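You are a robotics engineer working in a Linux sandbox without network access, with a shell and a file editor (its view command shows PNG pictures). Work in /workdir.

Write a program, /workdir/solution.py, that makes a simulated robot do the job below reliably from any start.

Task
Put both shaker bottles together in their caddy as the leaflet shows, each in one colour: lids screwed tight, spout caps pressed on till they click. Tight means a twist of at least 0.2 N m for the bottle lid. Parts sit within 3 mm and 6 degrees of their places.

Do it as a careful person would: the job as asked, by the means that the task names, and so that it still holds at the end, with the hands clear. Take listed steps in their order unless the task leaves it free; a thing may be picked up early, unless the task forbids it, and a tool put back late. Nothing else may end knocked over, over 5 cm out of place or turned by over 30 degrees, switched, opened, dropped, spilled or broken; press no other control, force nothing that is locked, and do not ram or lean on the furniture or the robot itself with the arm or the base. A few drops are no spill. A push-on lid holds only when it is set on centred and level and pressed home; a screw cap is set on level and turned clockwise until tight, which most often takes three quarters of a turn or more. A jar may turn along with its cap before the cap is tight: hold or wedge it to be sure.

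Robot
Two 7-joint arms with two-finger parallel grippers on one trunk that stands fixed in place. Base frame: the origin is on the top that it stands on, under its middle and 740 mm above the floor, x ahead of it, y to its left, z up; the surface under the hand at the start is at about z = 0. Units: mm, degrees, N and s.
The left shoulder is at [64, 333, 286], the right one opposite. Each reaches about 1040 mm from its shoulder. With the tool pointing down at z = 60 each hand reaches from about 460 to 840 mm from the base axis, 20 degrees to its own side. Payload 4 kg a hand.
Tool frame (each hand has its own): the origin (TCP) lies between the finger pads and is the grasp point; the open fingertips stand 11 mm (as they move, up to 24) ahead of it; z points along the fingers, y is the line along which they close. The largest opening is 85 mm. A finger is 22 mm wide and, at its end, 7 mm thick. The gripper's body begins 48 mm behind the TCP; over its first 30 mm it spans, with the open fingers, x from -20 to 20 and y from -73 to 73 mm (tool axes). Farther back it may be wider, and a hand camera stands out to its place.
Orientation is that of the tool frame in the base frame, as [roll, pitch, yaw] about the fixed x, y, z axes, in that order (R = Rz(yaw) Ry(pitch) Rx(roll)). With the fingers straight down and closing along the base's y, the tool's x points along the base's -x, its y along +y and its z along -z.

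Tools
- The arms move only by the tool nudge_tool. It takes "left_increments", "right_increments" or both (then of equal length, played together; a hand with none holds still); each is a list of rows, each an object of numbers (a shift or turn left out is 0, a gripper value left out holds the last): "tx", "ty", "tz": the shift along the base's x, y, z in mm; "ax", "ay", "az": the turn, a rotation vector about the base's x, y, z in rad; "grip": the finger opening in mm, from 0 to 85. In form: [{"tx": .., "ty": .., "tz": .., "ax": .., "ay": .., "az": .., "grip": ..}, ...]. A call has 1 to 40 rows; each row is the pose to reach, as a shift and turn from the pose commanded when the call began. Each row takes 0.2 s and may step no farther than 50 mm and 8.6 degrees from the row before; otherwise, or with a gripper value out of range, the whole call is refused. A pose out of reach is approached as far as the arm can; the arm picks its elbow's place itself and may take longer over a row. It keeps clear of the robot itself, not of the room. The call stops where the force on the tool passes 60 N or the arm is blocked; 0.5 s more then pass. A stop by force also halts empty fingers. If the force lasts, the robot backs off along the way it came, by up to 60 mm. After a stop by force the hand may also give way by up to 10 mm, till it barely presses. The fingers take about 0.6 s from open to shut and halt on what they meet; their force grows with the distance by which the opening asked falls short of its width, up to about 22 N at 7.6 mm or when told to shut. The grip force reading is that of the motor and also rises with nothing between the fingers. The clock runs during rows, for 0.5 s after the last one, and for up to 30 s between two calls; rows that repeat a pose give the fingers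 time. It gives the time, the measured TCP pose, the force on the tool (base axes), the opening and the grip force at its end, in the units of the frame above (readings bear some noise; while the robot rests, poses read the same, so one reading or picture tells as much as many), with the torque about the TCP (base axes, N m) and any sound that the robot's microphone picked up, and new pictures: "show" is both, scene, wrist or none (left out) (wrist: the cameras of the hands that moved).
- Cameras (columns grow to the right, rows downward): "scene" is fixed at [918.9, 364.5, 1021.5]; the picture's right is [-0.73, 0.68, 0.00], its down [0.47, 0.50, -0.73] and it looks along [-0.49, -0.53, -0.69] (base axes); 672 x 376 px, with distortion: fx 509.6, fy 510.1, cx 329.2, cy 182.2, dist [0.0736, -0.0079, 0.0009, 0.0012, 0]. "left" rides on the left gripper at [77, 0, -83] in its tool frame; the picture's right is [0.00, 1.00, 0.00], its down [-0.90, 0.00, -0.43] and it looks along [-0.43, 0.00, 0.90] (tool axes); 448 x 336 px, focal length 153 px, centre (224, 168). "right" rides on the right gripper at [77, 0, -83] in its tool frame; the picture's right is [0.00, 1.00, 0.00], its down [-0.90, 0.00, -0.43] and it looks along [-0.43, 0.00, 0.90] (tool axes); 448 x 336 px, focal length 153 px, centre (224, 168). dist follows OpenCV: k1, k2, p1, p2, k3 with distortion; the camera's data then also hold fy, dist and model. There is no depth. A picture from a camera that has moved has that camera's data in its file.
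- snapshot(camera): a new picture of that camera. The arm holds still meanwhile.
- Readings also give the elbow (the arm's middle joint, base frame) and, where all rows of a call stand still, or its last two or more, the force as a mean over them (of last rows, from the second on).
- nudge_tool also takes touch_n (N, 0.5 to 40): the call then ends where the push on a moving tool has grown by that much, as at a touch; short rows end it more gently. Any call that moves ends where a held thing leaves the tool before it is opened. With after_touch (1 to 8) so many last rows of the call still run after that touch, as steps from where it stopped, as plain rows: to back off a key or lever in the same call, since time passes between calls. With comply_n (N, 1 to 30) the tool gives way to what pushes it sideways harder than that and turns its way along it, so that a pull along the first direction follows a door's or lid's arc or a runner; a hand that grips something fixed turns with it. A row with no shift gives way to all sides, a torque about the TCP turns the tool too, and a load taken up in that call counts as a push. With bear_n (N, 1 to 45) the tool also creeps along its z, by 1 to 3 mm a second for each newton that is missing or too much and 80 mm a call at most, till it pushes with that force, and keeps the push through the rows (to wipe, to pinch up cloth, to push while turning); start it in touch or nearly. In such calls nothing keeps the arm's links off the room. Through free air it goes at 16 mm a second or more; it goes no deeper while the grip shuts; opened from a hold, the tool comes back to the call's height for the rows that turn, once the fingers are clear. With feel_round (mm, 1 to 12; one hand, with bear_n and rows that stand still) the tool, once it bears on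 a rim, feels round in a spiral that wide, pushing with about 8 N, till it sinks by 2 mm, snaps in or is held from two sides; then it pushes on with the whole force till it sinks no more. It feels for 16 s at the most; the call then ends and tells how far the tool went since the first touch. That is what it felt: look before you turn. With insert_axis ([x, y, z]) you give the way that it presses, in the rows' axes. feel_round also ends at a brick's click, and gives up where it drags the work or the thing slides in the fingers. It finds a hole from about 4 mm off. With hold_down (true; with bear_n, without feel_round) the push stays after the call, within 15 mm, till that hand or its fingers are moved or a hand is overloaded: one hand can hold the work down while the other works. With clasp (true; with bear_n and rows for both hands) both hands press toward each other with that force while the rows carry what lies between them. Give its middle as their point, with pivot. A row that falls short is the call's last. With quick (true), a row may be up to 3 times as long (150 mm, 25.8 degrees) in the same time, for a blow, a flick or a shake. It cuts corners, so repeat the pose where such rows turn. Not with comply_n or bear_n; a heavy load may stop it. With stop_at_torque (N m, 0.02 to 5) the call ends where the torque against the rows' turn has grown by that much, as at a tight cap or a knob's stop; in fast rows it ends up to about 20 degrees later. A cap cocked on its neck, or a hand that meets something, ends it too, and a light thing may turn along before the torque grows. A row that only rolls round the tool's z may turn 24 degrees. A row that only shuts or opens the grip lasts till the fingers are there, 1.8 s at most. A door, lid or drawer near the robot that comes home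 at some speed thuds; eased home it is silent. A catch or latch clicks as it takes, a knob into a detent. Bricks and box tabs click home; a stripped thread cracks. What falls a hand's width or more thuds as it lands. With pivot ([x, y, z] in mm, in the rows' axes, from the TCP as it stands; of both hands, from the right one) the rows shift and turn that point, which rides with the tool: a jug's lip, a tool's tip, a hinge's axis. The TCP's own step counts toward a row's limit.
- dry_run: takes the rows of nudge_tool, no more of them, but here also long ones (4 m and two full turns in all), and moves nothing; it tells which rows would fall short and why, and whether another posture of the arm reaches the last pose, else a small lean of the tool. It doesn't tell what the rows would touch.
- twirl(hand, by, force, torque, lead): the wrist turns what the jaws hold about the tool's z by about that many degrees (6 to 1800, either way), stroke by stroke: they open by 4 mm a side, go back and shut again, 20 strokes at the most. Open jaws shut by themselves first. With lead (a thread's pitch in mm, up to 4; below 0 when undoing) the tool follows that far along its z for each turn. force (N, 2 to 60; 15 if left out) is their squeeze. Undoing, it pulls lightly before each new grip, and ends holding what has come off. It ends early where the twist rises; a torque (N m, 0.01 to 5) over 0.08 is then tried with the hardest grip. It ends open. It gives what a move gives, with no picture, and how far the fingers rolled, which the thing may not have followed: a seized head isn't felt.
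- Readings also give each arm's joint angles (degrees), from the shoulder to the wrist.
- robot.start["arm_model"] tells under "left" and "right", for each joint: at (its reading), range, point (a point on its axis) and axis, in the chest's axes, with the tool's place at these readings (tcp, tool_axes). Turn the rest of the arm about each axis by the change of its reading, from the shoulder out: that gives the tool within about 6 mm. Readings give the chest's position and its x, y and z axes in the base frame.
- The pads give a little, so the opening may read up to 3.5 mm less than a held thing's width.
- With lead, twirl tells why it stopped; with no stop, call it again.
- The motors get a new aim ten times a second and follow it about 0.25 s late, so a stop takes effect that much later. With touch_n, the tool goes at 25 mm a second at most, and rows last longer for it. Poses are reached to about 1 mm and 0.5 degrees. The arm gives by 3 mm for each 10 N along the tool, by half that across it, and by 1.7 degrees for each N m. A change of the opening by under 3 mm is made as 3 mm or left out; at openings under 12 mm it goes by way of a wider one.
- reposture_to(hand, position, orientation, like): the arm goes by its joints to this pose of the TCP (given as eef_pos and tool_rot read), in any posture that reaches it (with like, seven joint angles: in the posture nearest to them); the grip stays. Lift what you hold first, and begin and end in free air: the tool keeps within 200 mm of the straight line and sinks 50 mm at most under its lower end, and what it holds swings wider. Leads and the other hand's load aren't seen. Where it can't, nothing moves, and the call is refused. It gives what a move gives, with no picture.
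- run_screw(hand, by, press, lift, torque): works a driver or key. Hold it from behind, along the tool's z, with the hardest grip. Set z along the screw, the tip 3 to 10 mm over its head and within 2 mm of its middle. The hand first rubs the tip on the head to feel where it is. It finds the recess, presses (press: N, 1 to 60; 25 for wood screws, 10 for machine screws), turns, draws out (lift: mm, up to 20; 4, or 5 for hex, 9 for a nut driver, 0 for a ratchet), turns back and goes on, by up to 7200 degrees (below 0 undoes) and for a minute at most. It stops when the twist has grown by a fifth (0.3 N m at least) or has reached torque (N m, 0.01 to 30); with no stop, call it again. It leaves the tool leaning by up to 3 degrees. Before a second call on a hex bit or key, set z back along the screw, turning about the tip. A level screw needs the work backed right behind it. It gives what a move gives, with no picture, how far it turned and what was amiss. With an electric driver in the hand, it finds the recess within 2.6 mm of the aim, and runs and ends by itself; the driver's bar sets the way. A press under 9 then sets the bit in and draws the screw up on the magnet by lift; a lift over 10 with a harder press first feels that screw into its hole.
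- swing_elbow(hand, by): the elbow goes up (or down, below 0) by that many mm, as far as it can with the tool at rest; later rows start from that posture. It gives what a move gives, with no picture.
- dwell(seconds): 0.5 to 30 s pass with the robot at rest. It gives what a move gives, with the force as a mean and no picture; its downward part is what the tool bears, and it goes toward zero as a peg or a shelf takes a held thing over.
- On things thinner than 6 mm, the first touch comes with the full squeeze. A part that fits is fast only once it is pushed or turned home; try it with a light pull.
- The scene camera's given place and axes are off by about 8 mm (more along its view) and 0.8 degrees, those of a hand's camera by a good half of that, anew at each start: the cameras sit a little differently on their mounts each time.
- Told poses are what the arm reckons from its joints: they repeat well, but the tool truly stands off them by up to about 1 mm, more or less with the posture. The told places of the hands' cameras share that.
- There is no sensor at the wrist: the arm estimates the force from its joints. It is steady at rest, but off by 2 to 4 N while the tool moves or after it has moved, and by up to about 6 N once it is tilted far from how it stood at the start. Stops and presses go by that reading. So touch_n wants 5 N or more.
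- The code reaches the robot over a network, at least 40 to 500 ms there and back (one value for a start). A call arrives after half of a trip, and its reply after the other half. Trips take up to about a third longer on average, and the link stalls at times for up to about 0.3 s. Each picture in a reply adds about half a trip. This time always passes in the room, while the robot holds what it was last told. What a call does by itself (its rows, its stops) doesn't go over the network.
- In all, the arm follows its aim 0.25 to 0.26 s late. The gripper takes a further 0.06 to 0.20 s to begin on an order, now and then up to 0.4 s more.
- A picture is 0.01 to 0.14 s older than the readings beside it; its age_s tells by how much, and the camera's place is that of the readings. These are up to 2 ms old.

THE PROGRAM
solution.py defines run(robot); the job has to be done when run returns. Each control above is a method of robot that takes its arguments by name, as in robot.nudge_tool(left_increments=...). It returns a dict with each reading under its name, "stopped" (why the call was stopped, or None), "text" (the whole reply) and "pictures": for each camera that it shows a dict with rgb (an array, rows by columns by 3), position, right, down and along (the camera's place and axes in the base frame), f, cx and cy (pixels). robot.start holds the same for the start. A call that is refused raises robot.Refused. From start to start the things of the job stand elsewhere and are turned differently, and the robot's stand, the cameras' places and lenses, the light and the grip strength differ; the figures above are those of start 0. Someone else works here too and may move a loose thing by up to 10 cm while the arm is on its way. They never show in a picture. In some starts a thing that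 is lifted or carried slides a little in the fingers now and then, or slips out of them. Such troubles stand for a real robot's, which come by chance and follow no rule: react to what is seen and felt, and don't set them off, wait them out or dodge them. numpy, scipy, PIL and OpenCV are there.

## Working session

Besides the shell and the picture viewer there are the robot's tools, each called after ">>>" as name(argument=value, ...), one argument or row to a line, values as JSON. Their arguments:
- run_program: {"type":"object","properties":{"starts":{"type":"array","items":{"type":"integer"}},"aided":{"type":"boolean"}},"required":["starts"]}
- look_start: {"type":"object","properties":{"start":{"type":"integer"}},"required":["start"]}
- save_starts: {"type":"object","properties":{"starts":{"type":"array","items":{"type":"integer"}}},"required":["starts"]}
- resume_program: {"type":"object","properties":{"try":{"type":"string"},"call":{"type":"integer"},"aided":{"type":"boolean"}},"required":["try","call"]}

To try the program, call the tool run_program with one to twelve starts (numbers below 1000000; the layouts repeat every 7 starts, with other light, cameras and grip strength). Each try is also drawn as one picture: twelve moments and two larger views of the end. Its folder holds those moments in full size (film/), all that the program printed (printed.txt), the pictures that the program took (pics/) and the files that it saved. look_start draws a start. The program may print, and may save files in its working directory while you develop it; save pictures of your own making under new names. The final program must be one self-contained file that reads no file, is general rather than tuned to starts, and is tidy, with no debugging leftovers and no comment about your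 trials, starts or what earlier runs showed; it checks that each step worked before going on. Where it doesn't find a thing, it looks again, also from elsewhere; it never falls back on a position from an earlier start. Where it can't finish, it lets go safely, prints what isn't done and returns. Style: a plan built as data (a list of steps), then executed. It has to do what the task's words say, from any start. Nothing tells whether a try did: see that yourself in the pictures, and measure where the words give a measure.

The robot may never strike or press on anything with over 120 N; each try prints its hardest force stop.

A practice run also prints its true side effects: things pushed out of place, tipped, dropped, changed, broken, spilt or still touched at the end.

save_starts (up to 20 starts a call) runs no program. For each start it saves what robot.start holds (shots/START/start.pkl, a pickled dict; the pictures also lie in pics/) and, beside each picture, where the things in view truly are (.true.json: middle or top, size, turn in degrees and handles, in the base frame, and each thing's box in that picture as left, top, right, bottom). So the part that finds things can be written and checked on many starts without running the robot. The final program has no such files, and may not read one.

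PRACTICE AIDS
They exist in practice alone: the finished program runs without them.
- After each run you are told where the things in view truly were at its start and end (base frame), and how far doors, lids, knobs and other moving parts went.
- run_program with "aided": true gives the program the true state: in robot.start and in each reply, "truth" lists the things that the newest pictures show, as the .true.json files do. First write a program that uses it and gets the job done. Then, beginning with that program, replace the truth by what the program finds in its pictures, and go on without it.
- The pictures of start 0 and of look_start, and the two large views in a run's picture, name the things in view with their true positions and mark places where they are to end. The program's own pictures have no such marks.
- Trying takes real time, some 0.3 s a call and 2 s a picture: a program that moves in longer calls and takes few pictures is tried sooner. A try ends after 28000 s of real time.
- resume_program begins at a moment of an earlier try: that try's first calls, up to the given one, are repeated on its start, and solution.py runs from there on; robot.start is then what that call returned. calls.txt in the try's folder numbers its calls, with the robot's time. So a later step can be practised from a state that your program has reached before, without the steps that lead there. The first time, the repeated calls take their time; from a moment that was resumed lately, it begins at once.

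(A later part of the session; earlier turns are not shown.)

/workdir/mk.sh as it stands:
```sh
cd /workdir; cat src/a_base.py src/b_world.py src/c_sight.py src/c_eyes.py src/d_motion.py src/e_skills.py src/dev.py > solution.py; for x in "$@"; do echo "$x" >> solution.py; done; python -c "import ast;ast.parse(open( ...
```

View /workdir/runs/033_start100/film.png

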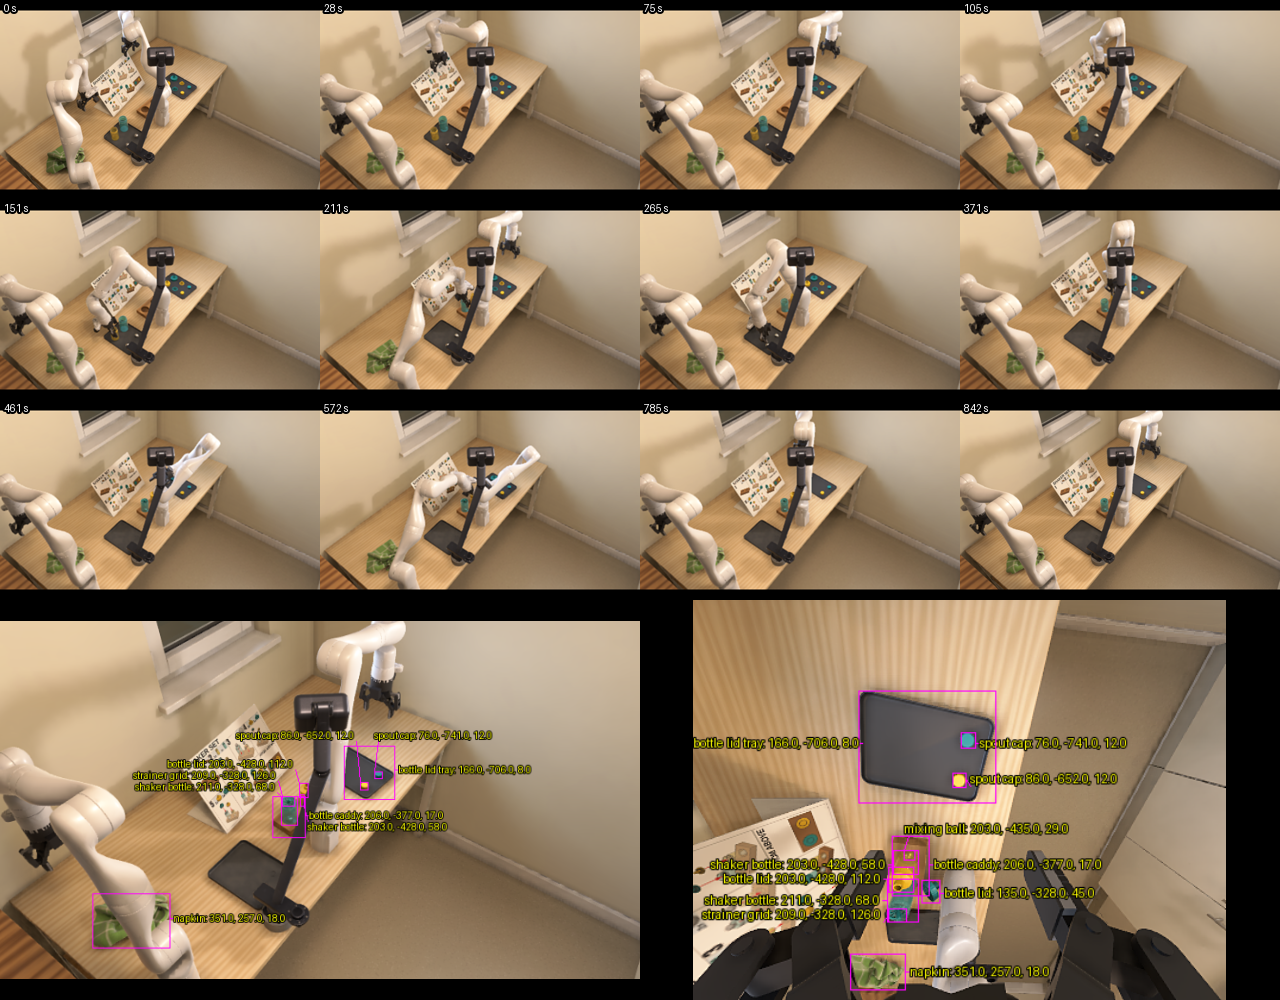

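View /workdir/runs/033_start101/film.png

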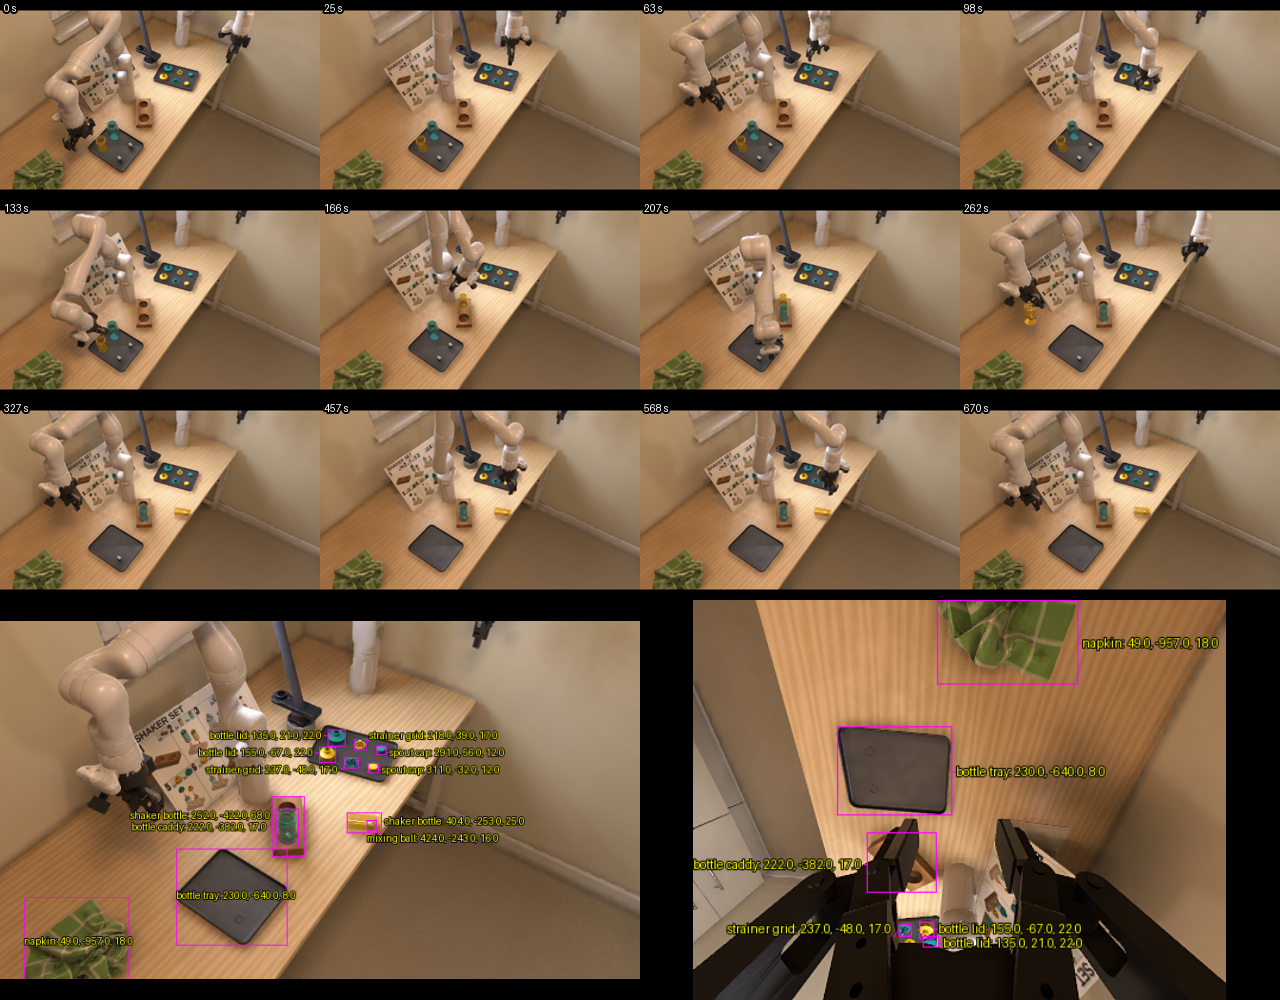

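```bash
cd /workdir; cp solution.py w/final_033.py; for s in 100 101; do ls runs/033_start$s/pics | grep png | tr '\n' ' '; echo; grep snapshot runs/033_start$s/calls.txt | awk '{printf "%s:%s ",$1,$2}'; echo; done
```

```text
000_left.png 000_right.png 000_scene.png 013_right.png 018_right.png 023_right.png 032_left.png 036_left.png 040_left.png 050_right.png 054_right.png 058_right.png 064_right.png 068_right.png 071_right.png 080_right.png 082_right.png 092_right.png 106_right.png 114_left.png 116_left.png 125_left.png 136_left.png 149_right.png 151_right.png 155_right.png 159_right.png 163_right.png 165_right.png 171_right.png 173_right.png 181_right.png 190_right.png 199_left.png 201_left.png 209_left.png 221_left.png 229_right.png 232_right.png 239_right.png 252_right.png 257_right.png 259_right.png 267_right.png 280_right.png 285_right.png 287_right.png 297_right.png 307_right.png 321_left.png 327_right.png 335_right.png 341_right.png 348_right.png 356_right.png 362_right.png 370_right.png 376_right.png 383_right.png 391_right.png 397_right.png 404_right.png 411_right.png 418_right.png 424_right.png 430_right.png 443_right.png 445_right.png 453_right.png 466_right.png 469_right.png 472_right.png 475_right.png 479_right.png 487_right.png 491_right.png 495_right.png 503_right.png 507_right.png 511_right.png 518_right.png 522_right.png 527_right.png 534_right.png 538_right.png 542_right.png 549_right.png 554_right.png 558_right.png 
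10:22.7 14:28.1 18:37.4 25:57.0 28:65.1 31:70.1 39:86.3 42:94.7 45:99.8 50:109.1 53:117.2 56:122.2 63:143.5 65:145.4 73:161.5 85:178.6 92:189.6 94:191.5 102:204.6 112:218.9 123:239.0 125:240.8 129:245.7 132:252.4 136:260.5 138:262.4 143:268.0 145:270.1 152:284.1 161:296.8 169:309.9 171:311.8 178:325.0 189:338.0 197:350.2 199:352.1 206:363.5 218:379.0 223:386.8 225:388.6 232:399.6 244:414.8 249:421.8 251:423.7 260:436.7 270:448.8 283:479.7 288:486.2 296:496.0 302:505.8 308:513.9 316:524.3 322:532.9 329:542.0 335:550.4 342:562.2 349:571.8 355:582.1 362:592.2 369:601.8 375:610.4 381:618.0 387:624.8 399:649.1 401:651.0 409:665.9 421:680.5 424:684.9 427:691.9 430:699.0 433:706.1 441:722.9 445:728.2 449:733.8 456:748.5 460:754.0 464:759.5 471:774.9 475:780.4 479:786.0 486:800.9 490:806.3 494:811.6 501:826.1 505:831.5 509:836.8 
000_left.png 000_right.png 000_scene.png 015_right.png 020_right.png 025_right.png 033_left.png 037_left.png 041_left.png 049_right.png 053_right.png 057_right.png 063_right.png 067_right.png 071_right.png 079_right.png 081_right.png 090_right.png 104_right.png 109_right.png 111_right.png 120_right.png 131_right.png 135_right.png 138_right.png 146_right.png 158_right.png 162_right.png 167_right.png 171_right.png 180_left.png 189_right.png 192_right.png 197_right.png 201_right.png 205_right.png 209_right.png 212_right.png 228_right.png 230_right.png 240_right.png 249_right.png 252_right.png 256_right.png 260_right.png 264_right.png 268_right.png 275_left.png 279_left.png 285_right.png 289_right.png 293_right.png 297_right.png 301_right.png 308_left.png 312_left.png 318_right.png 322_right.png 326_right.png 330_right.png 334_right.png 341_left.png 345_left.png 351_right.png 354_right.png 359_right.png 362_right.png 365_right.png 369_right.png 373_right.png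 378_right.png 384_left.png 388_left.png 394_right.png 398_right.png 402_right.png 406_right.png 410_right.png 416_left.png 421_left.png 427_right.png 430_right.png 434_right.png 438_right.png 443_right.png 449_left.png 453_left.png 457_left.png 
12:22.8 16:28.1 20:37.3 26:55.3 29:63.5 32:68.5 38:79.4 41:87.6 44:92.6 49:101.5 52:109.7 55:114.7 61:133.9 63:135.8 70:149.7 82:166.0 87:172.6 89:174.4 96:186.2 106:199.9 110:205.2 112:207.0 119:218.7 130:236.2 134:242.5 138:247.9 142:253.3 150:266.5 158:281.6 161:288.2 165:294.9 169:299.6 173:303.9 177:307.7 179:309.6 194:331.2 196:333.0 205:345.9 214:356.6 217:360.8 220:367.4 224:372.6 228:378.0 232:383.5 238:391.8 242:397.1 248:406.1 251:412.7 255:418.2 259:423.5 263:429.0 269:437.3 273:442.7 279:451.9 282:458.4 286:463.9 290:469.2 294:474.6 300:483.3 304:488.6 310:497.9 313:504.4 317:511.3 320:515.4 323:521.9 327:527.4 331:532.7 335:538.1 341:547.1 345:552.6 351:561.9 354:568.5 358:574.5 362:579.9 366:585.3 372:594.1 376:599.4 382:608.4 385:615.0 389:620.3 393:625.6 397:630.9 403:640.0 407:645.5 411:655.0 
```

```bash
cd /workdir/w; cat > mont.py <<'E'
import sys,cv2,numpy as np,glob
run=sys.argv[1]; ims=[]
for n in sys.argv[2:]:
    f=glob.glob('/workdir/runs/%s/pics/%03d_*.png'%(run,int(n)))[0]; im=cv2.resize(cv2.imread(f),None,fx=1.4,fy=1.4,interpolation=cv2.INTER_CUBIC)
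    cv2.putText(im,n,(5,20),0,.7,(0,0,255),2); ims.append(im)
while len(ims)%3: ims.append(0*ims[0])
cv2.imwrite('mont_%s.png'%run,np.vstack([np.hstack(ims[i:i+3]) for i in range(0,len(ims),3)]))
E
python mont.py 033_start101 120 131 135 138 146 158; python mont.py 033_start100 443 445 453 466 469 475; sed -n '110,160p' ../runs/033_start101/calls.txt | tr '\n' ';'; echo; sed -n '399,425p' ../runs/033_start100/calls.txt | tr '\n' ';'; cat ../runs/033_start101/pics/131_right.json
```

```text
110 205.2 s snapshot;111 207.0 s nudge_tool;112 207.0 s snapshot;113 208.0 s nudge_tool;114 210.6 s nudge_tool;115 211.9 s nudge_tool;116 213.1 s nudge_tool;117 217.3 s nudge_tool;118 218.6 s nudge_tool;119 218.7 s snapshot;120 219.9 s nudge_tool;121 221.6 s nudge_tool;122 223.3 s nudge_tool;123 224.4 s nudge_tool;124 225.4 s nudge_tool;125 226.5 s nudge_tool;126 227.9 s nudge_tool;127 233.6 s nudge_tool;128 235.2 s nudge_tool;129 236.2 s nudge_tool;130 236.2 s snapshot;131 238.9 s reposture_to;132 241.4 s reposture_to;133 242.4 s nudge_tool;134 242.5 s snapshot;135 244.8 s reposture_to;136 246.9 s reposture_to;137 247.8 s nudge_tool;138 247.9 s snapshot;139 250.0 s reposture_to;140 252.3 s reposture_to;141 253.2 s nudge_tool;142 253.3 s snapshot;143 255.6 s reposture_to;144 256.6 s nudge_tool;145 258.5 s nudge_tool;146 259.7 s nudge_tool;147 262.4 s reposture_to;148 265.4 s reposture_to;149 266.5 s nudge_tool;150 266.5 s snapshot;151 268.2 s nudge_tool;152 271.2 s reposture_to;153 273.2 s reposture_to;154 274.9 s nudge_tool;155 277.6 s reposture_to;156 280.6 s reposture_to;157 281.5 s nudge_tool;158 281.6 s snapshot;159 287.3 s reposture_to;160 288.2 s nudge_tool;
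399 649.1 s snapshot;400 650.9 s nudge_tool;401 651.0 s snapshot;402 652.0 s nudge_tool;403 652.9 s nudge_tool;404 655.9 s nudge_tool;405 657.8 s nudge_tool;406 659.0 s nudge_tool;407 664.9 s nudge_tool;408 665.9 s nudge_tool;409 665.9 s snapshot;410 667.2 s nudge_tool;411 668.7 s nudge_tool;412 669.7 s nudge_tool;413 670.6 s nudge_tool;414 672.5 s nudge_tool;415 673.6 s nudge_tool;416 675.0 s nudge_tool;417 676.3 s nudge_tool;418 677.5 s nudge_tool;419 679.4 s reposture_to;420 680.4 s nudge_tool;421 680.5 s snapshot;422 683.9 s reposture_to;423 684.8 s nudge_tool;424 684.9 s snapshot;425 690.9 s reposture_to;{"position": [274.5, -434.0, 258.2], "right": [-0.4994, -0.8663, 0.0052], "down": [-0.7191, 0.418, 0.5551], "along": [-0.4832, 0.2735, -0.8318], "f": 153.3, "cx": 224.0, "cy": 168.0, "age_s": 0.042}
```

View /workdir/w/mont_033_start101.png

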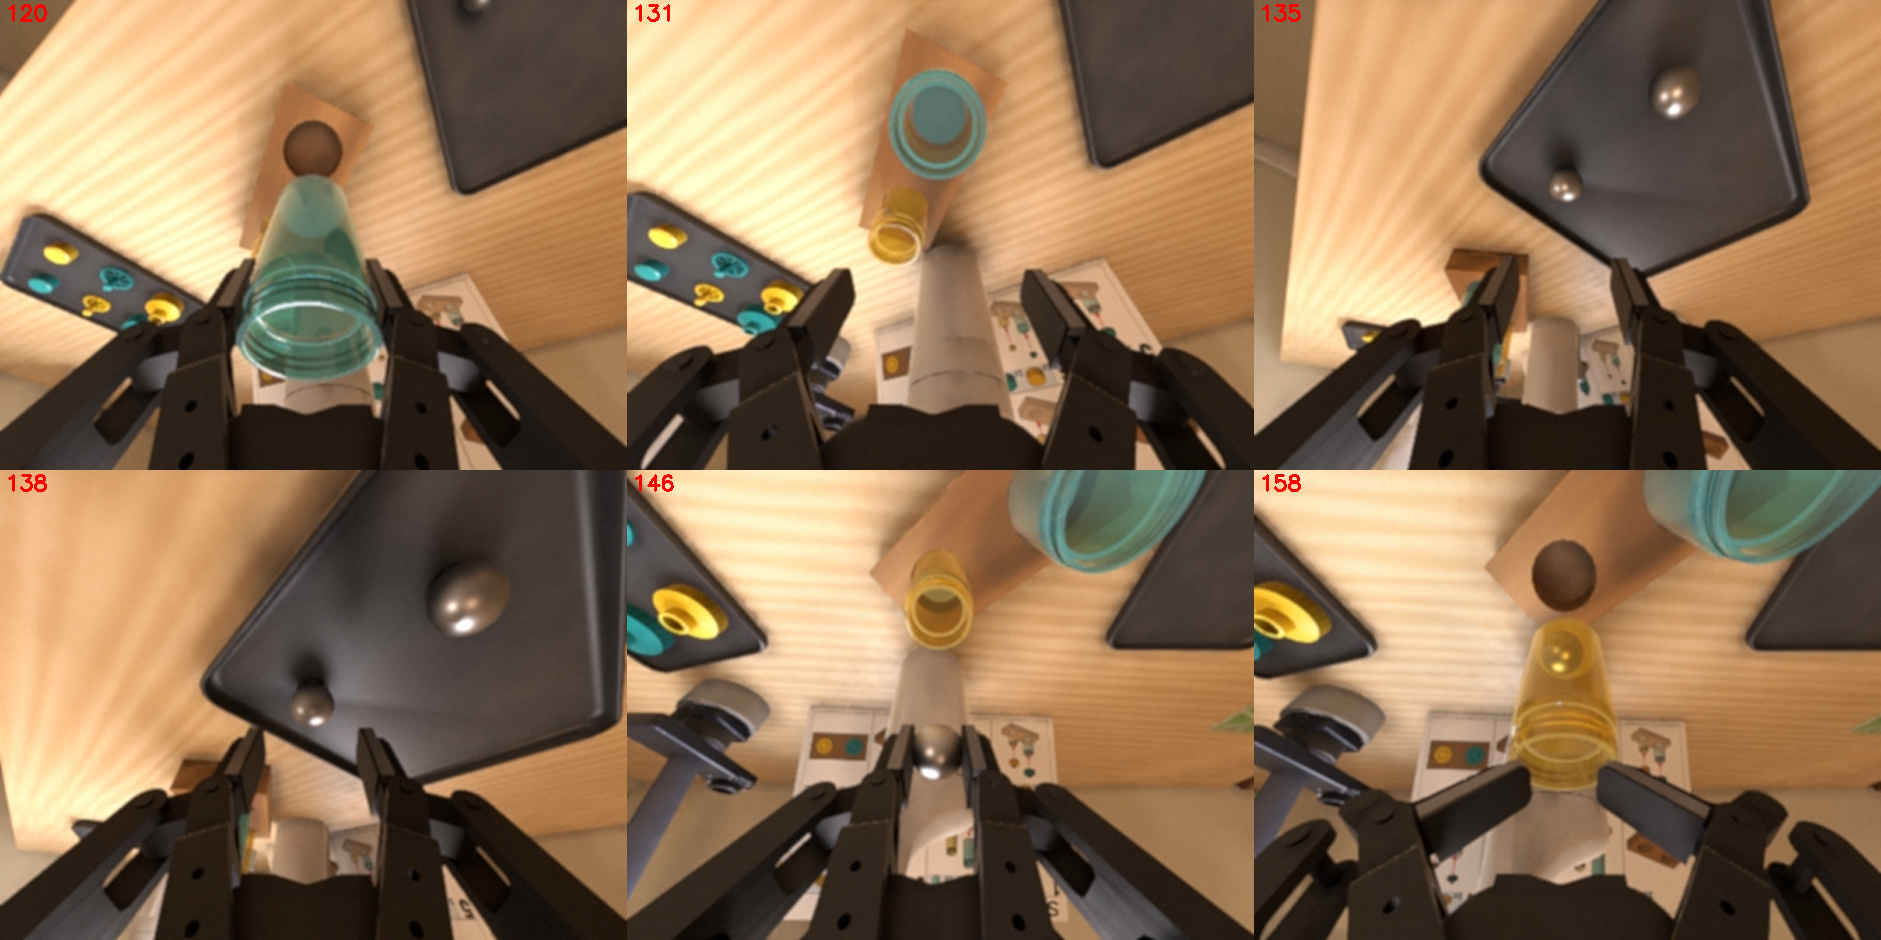

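View /workdir/w/mont_033_start100.png

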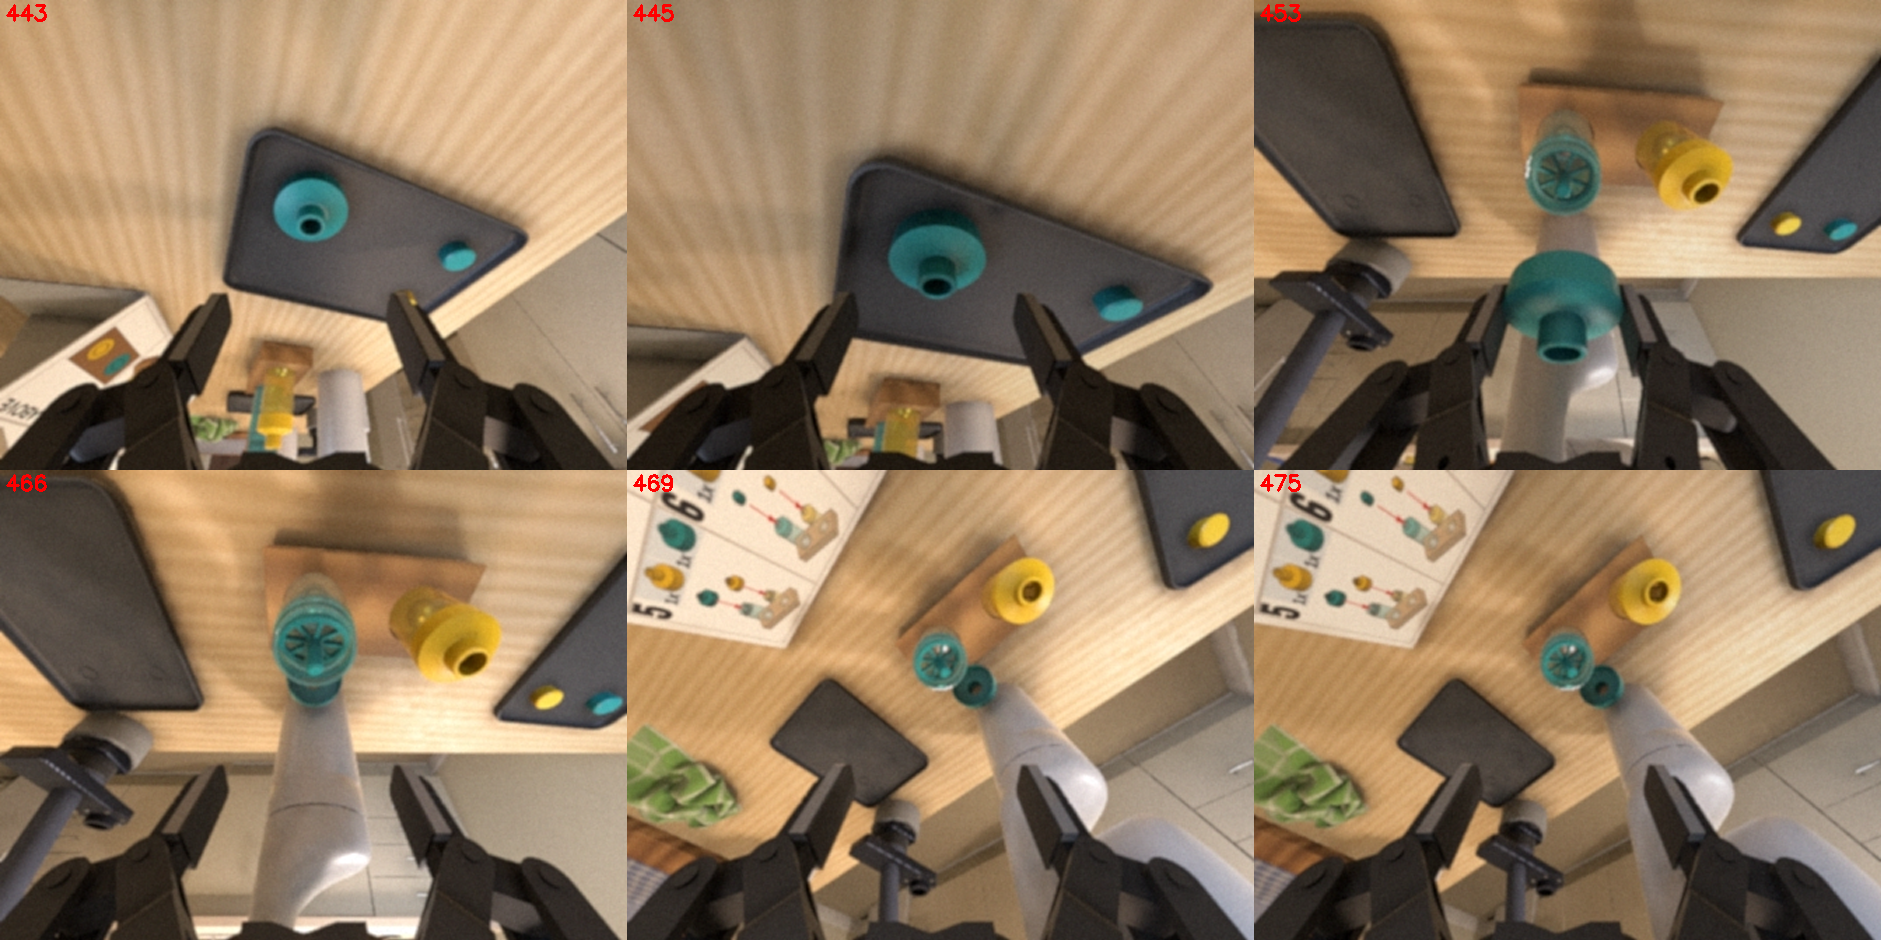

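```bash
cd /workdir; sh mk.sh; grep -h -B7 -A4 "lower ball for the yellow" runs/032_start8[0-7]/log.txt | grep -v "LOOK\|look\|load" | cut -c1-190 | head -70
```

```text
 257.6 #117    . nud r 3 [166.7, -340.9, 203.9] [-0. 15.] F [0.3, 1.5, -0.1] w 28.0 q [-22  -7 -16 137   0  66   7]   
 259.7 #119    . nud r 3 [198.1, -341.9, 203.4] [ 0. 15.] F [1.2, 2.0, -0.6] w 28.0 q [-21  -2 -17 133   1  64   4]   
 261.6 #120    . nud r 5 [196.4, -341.6, 144.8] [ 0. 15.] F [1.2, 1.9, -0.3] w 28.0 q [-20   7 -18 140   3  49  -1]   
 263.4 #121    . nud r 5 [196.8, -342.1, 131.6] [ 0. 15.] F [1.7, 3.1, 2.4] w 28.0 q [-19   9 -18 141   4  45  -2] {'touch_n': 7.0}  
 263.4 #121 lower ball for the yellow bottle [0. 0. 0.] short -3.3
 265.1 #122    . nud r 2 [196.7, -342.1, 131.6] [ 0. 15.] F [1.6, 2.8, 0.4] w 34.3 q [-19   9 -18 141   4  45  -2]   
 266.9 #123    . nud r 4 [197.1, -341.8, 186.1] [ 0. 15.] F [1.2, 1.2, 0.6] w 34.3 q [-21   0 -17 135   1  60   3]   
 268.8 #124    . nud r 2 [197.1, -341.8, 186.0] [ 0. 15.] F [1.2, 1.2, 0.6] w 85.0 q [-21   0 -17 135   1  60   3]   
 270.9 #125    . nud r 5 [156.7, -342.0, 261.5] [ 0. 15.] F [1.5, 1.4, 0.6] w 85.0 q [-25 -15 -15 129  -1  80  12]   
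--
 253.2 #119    . nud r 2 [164.1, -308.7, 202.6] [15. 15.] F [1.1, 0.0, 0.2] w 28.1 q [-14  -8 -23 137  -1  65   7]   
 255.1 #121    . nud r 3 [191.7, -301.2, 202.7] [15. 15.] F [-0.7, 0.0, 0.6] w 28.1 q [-13  -3 -24 133   0  64   4]   
 256.9 #122    . nud r 5 [190.9, -301.8, 145.4] [15. 15.] F [-1.2, 0.9, 1.2] w 28.1 q [-11   6 -25 140   4  49  -2]   
 258.6 #123    . nud r 5 [190.7, -301.7, 131.4] [15. 15.] F [1.1, 0.4, 1.9] w 28.1 q [-10   9 -25 142   5  45  -5] {'touch_n': 7.0}  
 258.6 #123 lower ball for the yellow bottle [0. 0. 0.] short -3.8
 260.1 #124    . nud r 2 [190.6, -301.7, 131.4] [15. 15.] F [0.3, -0.2, 1.2] w 34.1 q [-10   9 -25 142   5  45  -5]   ['heard: thud']
 261.7 #125    . nud r 4 [190.9, -301.4, 186.1] [15. 15.] F [-0.4, 2.1, 0.2] w 34.1 q [-12  -1 -24 136   0  60   3]   
 263.6 #126    . nud r 2 [190.9, -301.4, 186.0] [15. 15.] F [-0.4, 2.0, 0.1] w 85.2 q [-12  -1 -24 136   0  60   3]   
 265.8 #127    . rep r 0 [171.5, -306.9, 185.8] [15. 15.] F [1.6, -0.8, 1.2] w 85.2 q [  8  -4  -5 139   0  60   3]   
--
 239.8 #133    . nud r 2 [181.9, -281.2, 202.7] [30. 15.] F [1.7, 1.6, -0.7] w 27.9 q [ -1  -3 -24 134   1  65   7]   
 241.1 #135    . nud r 3 [208.9, -265.5, 202.6] [30. 15.] F [-0.6, 0.2, -1.0] w 27.9 q [  0   2 -25 129   2  64   4]   
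 242.7 #136    . nud r 5 [208.1, -266.1, 144.7] [30. 15.] F [-0.2, -0.3, -2.0] w 27.9 q [  3  10 -26 136   7  50  -4]   
 244.2 #137    . nud r 5 [208.8, -265.8, 131.4] [30. 15.] F [-0.7, -0.6, 2.2] w 27.9 q [  4  13 -25 137   8  47  -6] {'touch_n': 7.0}  
 244.2 #137 lower ball for the yellow bottle [0. 0. 0.] short -3.1
 245.4 #138    . nud r 2 [209.3, -265.5, 131.1] [30. 15.] F [0.3, -0.5, 3.2] w 34.5 q [  4  13 -25 137   8  47  -6]   ['heard: thud']
 246.7 #139    . nud r 4 [208.5, -265.3, 185.1] [30. 15.] F [0.4, 0.7, -2.3] w 33.9 q [  1   4 -26 132   3  60   1]   
 248.1 #140    . nud r 2 [208.5, -265.2, 185.1] [30. 15.] F [0.4, 0.8, -2.4] w 85.2 q [  1   4 -26 132   3  60   1]   
 250.0 #141    . rep r 0 [155.8, -295.0, 260.1] [30. 15.] F [0.3, 0.4, -2.3] w 85.2 q [ 24 -14   0 129   2  80   5]   
--
 234.6 #121    . nud r 3 [217.3, -300.0, 201.7] [15. 14.] F [-1.0, -0.6, -1.5] w 28.1 q [-12   0 -24 130   1  64   3]   
 236.3 #122    . nud r 5 [216.2, -300.4, 143.8] [15. 15.] F [0.0, -0.8, -0.1] w 28.1 q [-10  10 -24 137   5  49  -3]   
 237.3 #123    . nud r 2 [217.9, -300.5, 143.8] [15. 15.] F [-0.1, 0.1, -0.7] w 28.1 q [ -9  10 -24 136   6  50  -4]   
 238.3 #124    . nud r 2 [217.8, -300.5, 143.9] [15. 15.] F [0.0, 0.3, -0.8] w 28.1 q [ -9  10 -24 136   6  50  -4]   
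 239.9 #125    . nud r 5 [217.1, -300.9, 131.4] [15. 15.] F [0.9, 0.5, 3.8] w 28.1 q [ -8  12 -24 138   7  46  -6] {'touch_n': 7.0}  
 239.9 #125 lower ball for the yellow bottle [0. 0. 0.] short -2.6
 241.2 #126    . nud r 2 [217.1, -300.4, 131.0] [15. 15.] F [0.8, 0.4, 3.3] w 34.4 q [ -8  12 -24 138   7  46  -6]   
 242.7 #127    . nud r 4 [216.4, -300.5, 185.4] [15. 15.] F [-0.2, -1.5, -1.1] w 34.0 q [-11   3 -24 132   2  60   0]   
 244.1 #128    . nud r 2 [216.4, -300.5, 185.4] [15. 15.] F [-0.1, -1.2, -1.0] w 85.1 q [-11   3 -24 132   2  60   0]   
 246.1 #129    . rep r 0 [158.1, -316.1, 260.6] [15. 14.] F [0.9, 1.0, -1.7] w 85.1 q [ 11 -15  -1 130   1  80   3]   
--
 255.4 #120    . nud r 2 [178.1, -269.5, 201.4] [30. 15.] F [1.2, -1.1, 0.0] w 27.6 q [ -2  -3 -29 134   0  64   4]   
 257.3 #122    . nud r 3 [202.8, -256.2, 201.5] [30. 15.] F [1.7, 0.7, -1.7] w 27.6 q [ -1   1 -30 130   2  64   0]   
 259.1 #123    . nud r 5 [202.9, -256.0, 143.8] [30. 15.] F [1.1, 0.7, -1.4] w 27.6 q [  2  11 -30 136   6  50  -6]   
 260.9 #124    . nud r 5 [203.9, -255.7, 131.3] [30. 15.] F [0.1, 0.0, 3.8] w 27.6 q [  1  13 -32 137   8  47  -9] {'touch_n': 7.0}  
 260.9 #124 lower ball for the yellow bottle [0. 0. 0.] short -2.6
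 262.6 #125    . nud r 2 [203.8, -255.7, 131.5] [30. 15.] F [0.0, 0.8, -0.2] w 34.1 q [  1  13 -32 137   8  47  -9]   ['heard: thud']
 264.2 #126    . nud r 4 [202.7, -256.0, 185.3] [30. 15.] F [0.6, 0.9, -1.8] w 34.1 q [ -3   4 -32 132   2  60  -1]   
 265.8 #127    . nud r 2 [202.8, -256.0, 185.2] [30. 15.] F [0.5, 0.3, -1.9] w 85.2 q [ -3   4 -32 132   2  60   0]   
 268.2 #128    . rep r 0 [150.8, -285.8, 260.6] [30. 15.] F [1.0, -0.7, -0.7] w 85.2 q [ 26 -14   0 130   0  80   4]   
--
 269.2 #127    . nud r 2 [173.6, -286.5, 202.7] [30. 15.] F [-0.5, 1.6, -1.2] w 27.9 q [ -6  -5 -27 135   0  65   9]   
 271.0 #129    . nud r 3 [199.1, -270.8, 202.5] [30. 15.] F [0.3, 0.9, -0.5] w 27.9 q [ -5   0 -29 131   1  64   5]   
 272.8 #130    . nud r 5 [199.1, -271.0, 144.2] [30. 15.] F [0.3, 0.3, -0.4] w 27.9 q [ -1   9 -30 138   7  50  -4]   
 274.6 #131    . nud r 5 [200.2, -270.9, 131.3] [30. 15.] F [3.9, 1.5, 4.0] w 27.9 q [  0  12 -29 139   8  46  -6] {'touch_n': 7.0}  
 274.6 #131 lower ball for the yellow bottle [0. 0. 0.] short -2.9
 276.5 #132    . nud r 2 [200.1, -270.9, 131.5] [30. 15.] F [4.8, 1.1, -1.6] w 34.0 q [  0  12 -29 139   8  46  -6]   
 278.1 #133    . nud r 4 [199.7, -270.7, 185.1] [30. 15.] F [0.6, 2.1, -0.1] w 34.0 q [ -4   2 -29 133   3  60   2]   
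 279.7 #134    . nud r 2 [199.4, -270.7, 185.9] [30. 15.] F [1.2, 1.7, -0.7] w 85.1 q [ -4   2 -29 133   3  60   2]   
 281.9 #135    . rep r 0 [164.6, -290.9, 185.6] [30. 15.] F [1.1, 2.9, -0.3] w 85.1 q [ 18  -4  -6 139   2  60   5]   
--
 281.6 #132    . nud r 3 [204.4, -429.9, 200.9] [-30.  15.] F [-0.3, 0.6, -0.4] w 27.5 q [ 12   2  47 130   0  64   5]   
 283.3 #133    . nud r 5 [203.8, -429.4, 144.2] [-30.  15.] F [1.9, 0.0, 1.6] w 27.5 q [  6  12  46 136  -8  51  16]   
 284.4 #134    . nud r 2 [204.4, -430.1, 144.1] [-30.  15.] F [1.8, 0.1, 1.4] w 27.5 q [  6  12  46 136  -8  51  16]   
 286.1 #135    . nud r 5 [205.2, -430.0, 131.3] [-30.  15.] F [0.8, 0.3, 3.1] w 27.5 q [  4  15  45 137 -10  48  19] {'touch_n': 7.0}  
 286.1 #135 lower ball for the yellow bottle [0. 0. 0.] short -2.8
 287.5 #136    . nud r 2 [205.5, -430.2, 131.0] [-30.  15.] F [1.6, -0.2, 3.8] w 33.9 q [  4  15  45 137 -10  48  19]   
 289.0 #137    . nud r 4 [204.7, -430.3, 185.5] [-30.  15.] F [-0.8, -0.2, -0.3] w 33.9 q [ 10   4  47 132  -1  60   8]   
 290.7 #138    . nud r 2 [204.8, -430.3, 185.4] [-30.  15.] F [-0.7, -0.2, -0.1] w 85.3 q [ 10   4  47 132  -1  60   8]   
 293.8 #139    . rep r 0 [152.9, -400.6, 185.6] [-30.  15.] F [0.9, -0.2, 0.5] w 85.3 q [-26  -4   8 139   2  60   3]   
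```

>>> run_program(
  starts=[100,101],
  aided=true,
)

```text
start 100: the program ran to its end; ended at 816 s after 501 calls; force stops 0; side effects: none; picture: runs/034_start100/film.png
truly, at the start (base frame, mm): bottle caddy middle [205.0, -378.0, 17.0], turned -94.0 degrees; shaker bottle middle [229.0, -118.0, 62.0], turned -90.0 degrees; mixing ball middle [119.0, -118.0, 18.0], turned -90.0 degrees; strainer grid middle [161.0, -660.0, 17.0], turned -96.0 degrees; shaker bottle middle [229.0, -28.0, 52.0], turned -90.0 degrees; mixing ball middle [119.0, -28.0, 18.0], turned -90.0 degrees; strainer grid middle [151.0, -750.0, 17.0], turned -96.0 degrees; bottle lid middle [235.0, -759.0, 22.0], turned -96.0 degrees; spout cap middle [76.0, -741.0, 12.0], turned -96.0 degrees; bottle lid middle [245.0, -670.0, 22.0], turned -96.0 degrees; spout cap middle [86.0, -652.0, 12.0], turned -96.0 degrees; shaker leaflet middle [479.0, -355.0, 133.0], turned -85.0 degrees; bottle tray middle [179.0, -73.0, 8.0], turned -90.0 degrees; napkin middle [351.0, 257.0, 18.0], its own corners [[315.0, 211.0, 1.0], [266.0, 279.0, 15.0], [380.0, 358.0, 1.0], [467.0, 147.0, 1.0]], 32% lying open
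truly, at the end (base frame, mm): bottle caddy middle [205.0, -378.0, 17.0], turned -94.0 degrees; shaker bottle middle [210.0, -328.0, 68.0], turned -104.0 degrees; strainer grid middle [206.0, -329.0, 125.0], turned -41.0 degrees; shaker bottle middle [203.0, -428.0, 58.0], turned 170.0 degrees; mixing ball middle [209.0, -433.0, 29.0], turned 54.0 degrees; strainer grid middle [203.0, -428.0, 105.0], turned -60.0 degrees; bottle lid middle [136.0, -373.0, 20.0], turned 178.0 degrees; spout cap middle [76.0, -741.0, 12.0], turned -96.0 degrees; bottle lid middle [203.0, -428.0, 112.0], turned 104.0 degrees; spout cap middle [86.0, -652.0, 12.0], turned -96.0 degrees; napkin middle [351.0, 257.0, 18.0], its own corners [[315.0, 211.0, 1.0], [266.0, 279.0, 15.0], [380.0, 358.0, 1.0], [467.0, 147.0, 1.0]], 32% lying open; bottle lid tray middle [166.0, -706.0, 8.0], turned -96.0 degrees
Mishap: the teal lid is not in its place
Mishap: no way to take the teal lid
Mishap: no way to take the teal lid
Mishap: no way to take the teal lid
Mishap: no way to take the teal lid
Mishap: no way to take the teal lid
NOT DONE screw the lids tight

start 101: the program ran to its end; ended at 952 s after 619 calls; force stops 0; side effects: none; picture: runs/034_start101/film.png
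truly, at the start (base frame, mm): bottle caddy middle [222.0, -382.0, 17.0], turned 127.0 degrees; shaker bottle middle [180.0, -595.0, 62.0], turned 90.0 degrees; mixing ball middle [290.0, -595.0, 18.0], turned 90.0 degrees; strainer grid middle [237.0, -48.0, 17.0], turned 103.0 degrees; shaker bottle middle [180.0, -685.0, 52.0], turned 90.0 degrees; mixing ball middle [290.0, -685.0, 18.0], turned 90.0 degrees; strainer grid middle [218.0, 39.0, 17.0], turned 103.0 degrees; bottle lid middle [135.0, 21.0, 22.0], turned 103.0 degrees; spout cap middle [291.0, 56.0, 12.0], turned 103.0 degrees; bottle lid middle [155.0, -67.0, 22.0], turned 103.0 degrees; spout cap middle [311.0, -32.0, 12.0], turned 103.0 degrees; bottle tray middle [230.0, -640.0, 8.0], turned 90.0 degrees; napkin middle [49.0, -957.0, 18.0], its own corners [[84.0, -911.0, 1.0], [134.0, -979.0, 15.0], [20.0, -1058.0, 1.0], [-68.0, -847.0, 1.0]], 32% lying open
truly, at the end (base frame, mm): bottle caddy middle [221.0, -380.0, 17.0], turned 128.0 degrees; shaker bottle middle [253.0, -420.0, 68.0], turned 125.0 degrees; mixing ball middle [188.0, -344.0, 29.0], turned 126.0 degrees; strainer grid middle [252.0, -421.0, 125.0], turned 1.0 degrees; shaker bottle middle [190.0, -340.0, 58.0], turned 152.0 degrees; strainer grid middle [190.0, -340.0, 105.0], turned 16.0 degrees; bottle lid middle [253.0, -420.0, 132.0], turned 166.0 degrees; spout cap middle [253.0, -420.0, 148.0], turned 12.0 degrees; bottle lid middle [190.0, -340.0, 112.0], turned -165.0 degrees; spout cap middle [190.0, -340.0, 128.0], turned 42.0 degrees; bottle tray middle [230.0, -640.0, 8.0], turned 90.0 degrees; napkin middle [49.0, -957.0, 18.0], its own corners [[84.0, -911.0, 1.0], [134.0, -979.0, 15.0], [20.0, -1058.0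, 1.0], [-68.0, -847.0, 1.0]], 32% lying open
Mishap: the teal lid has slipped out of the fingers
DONE
```

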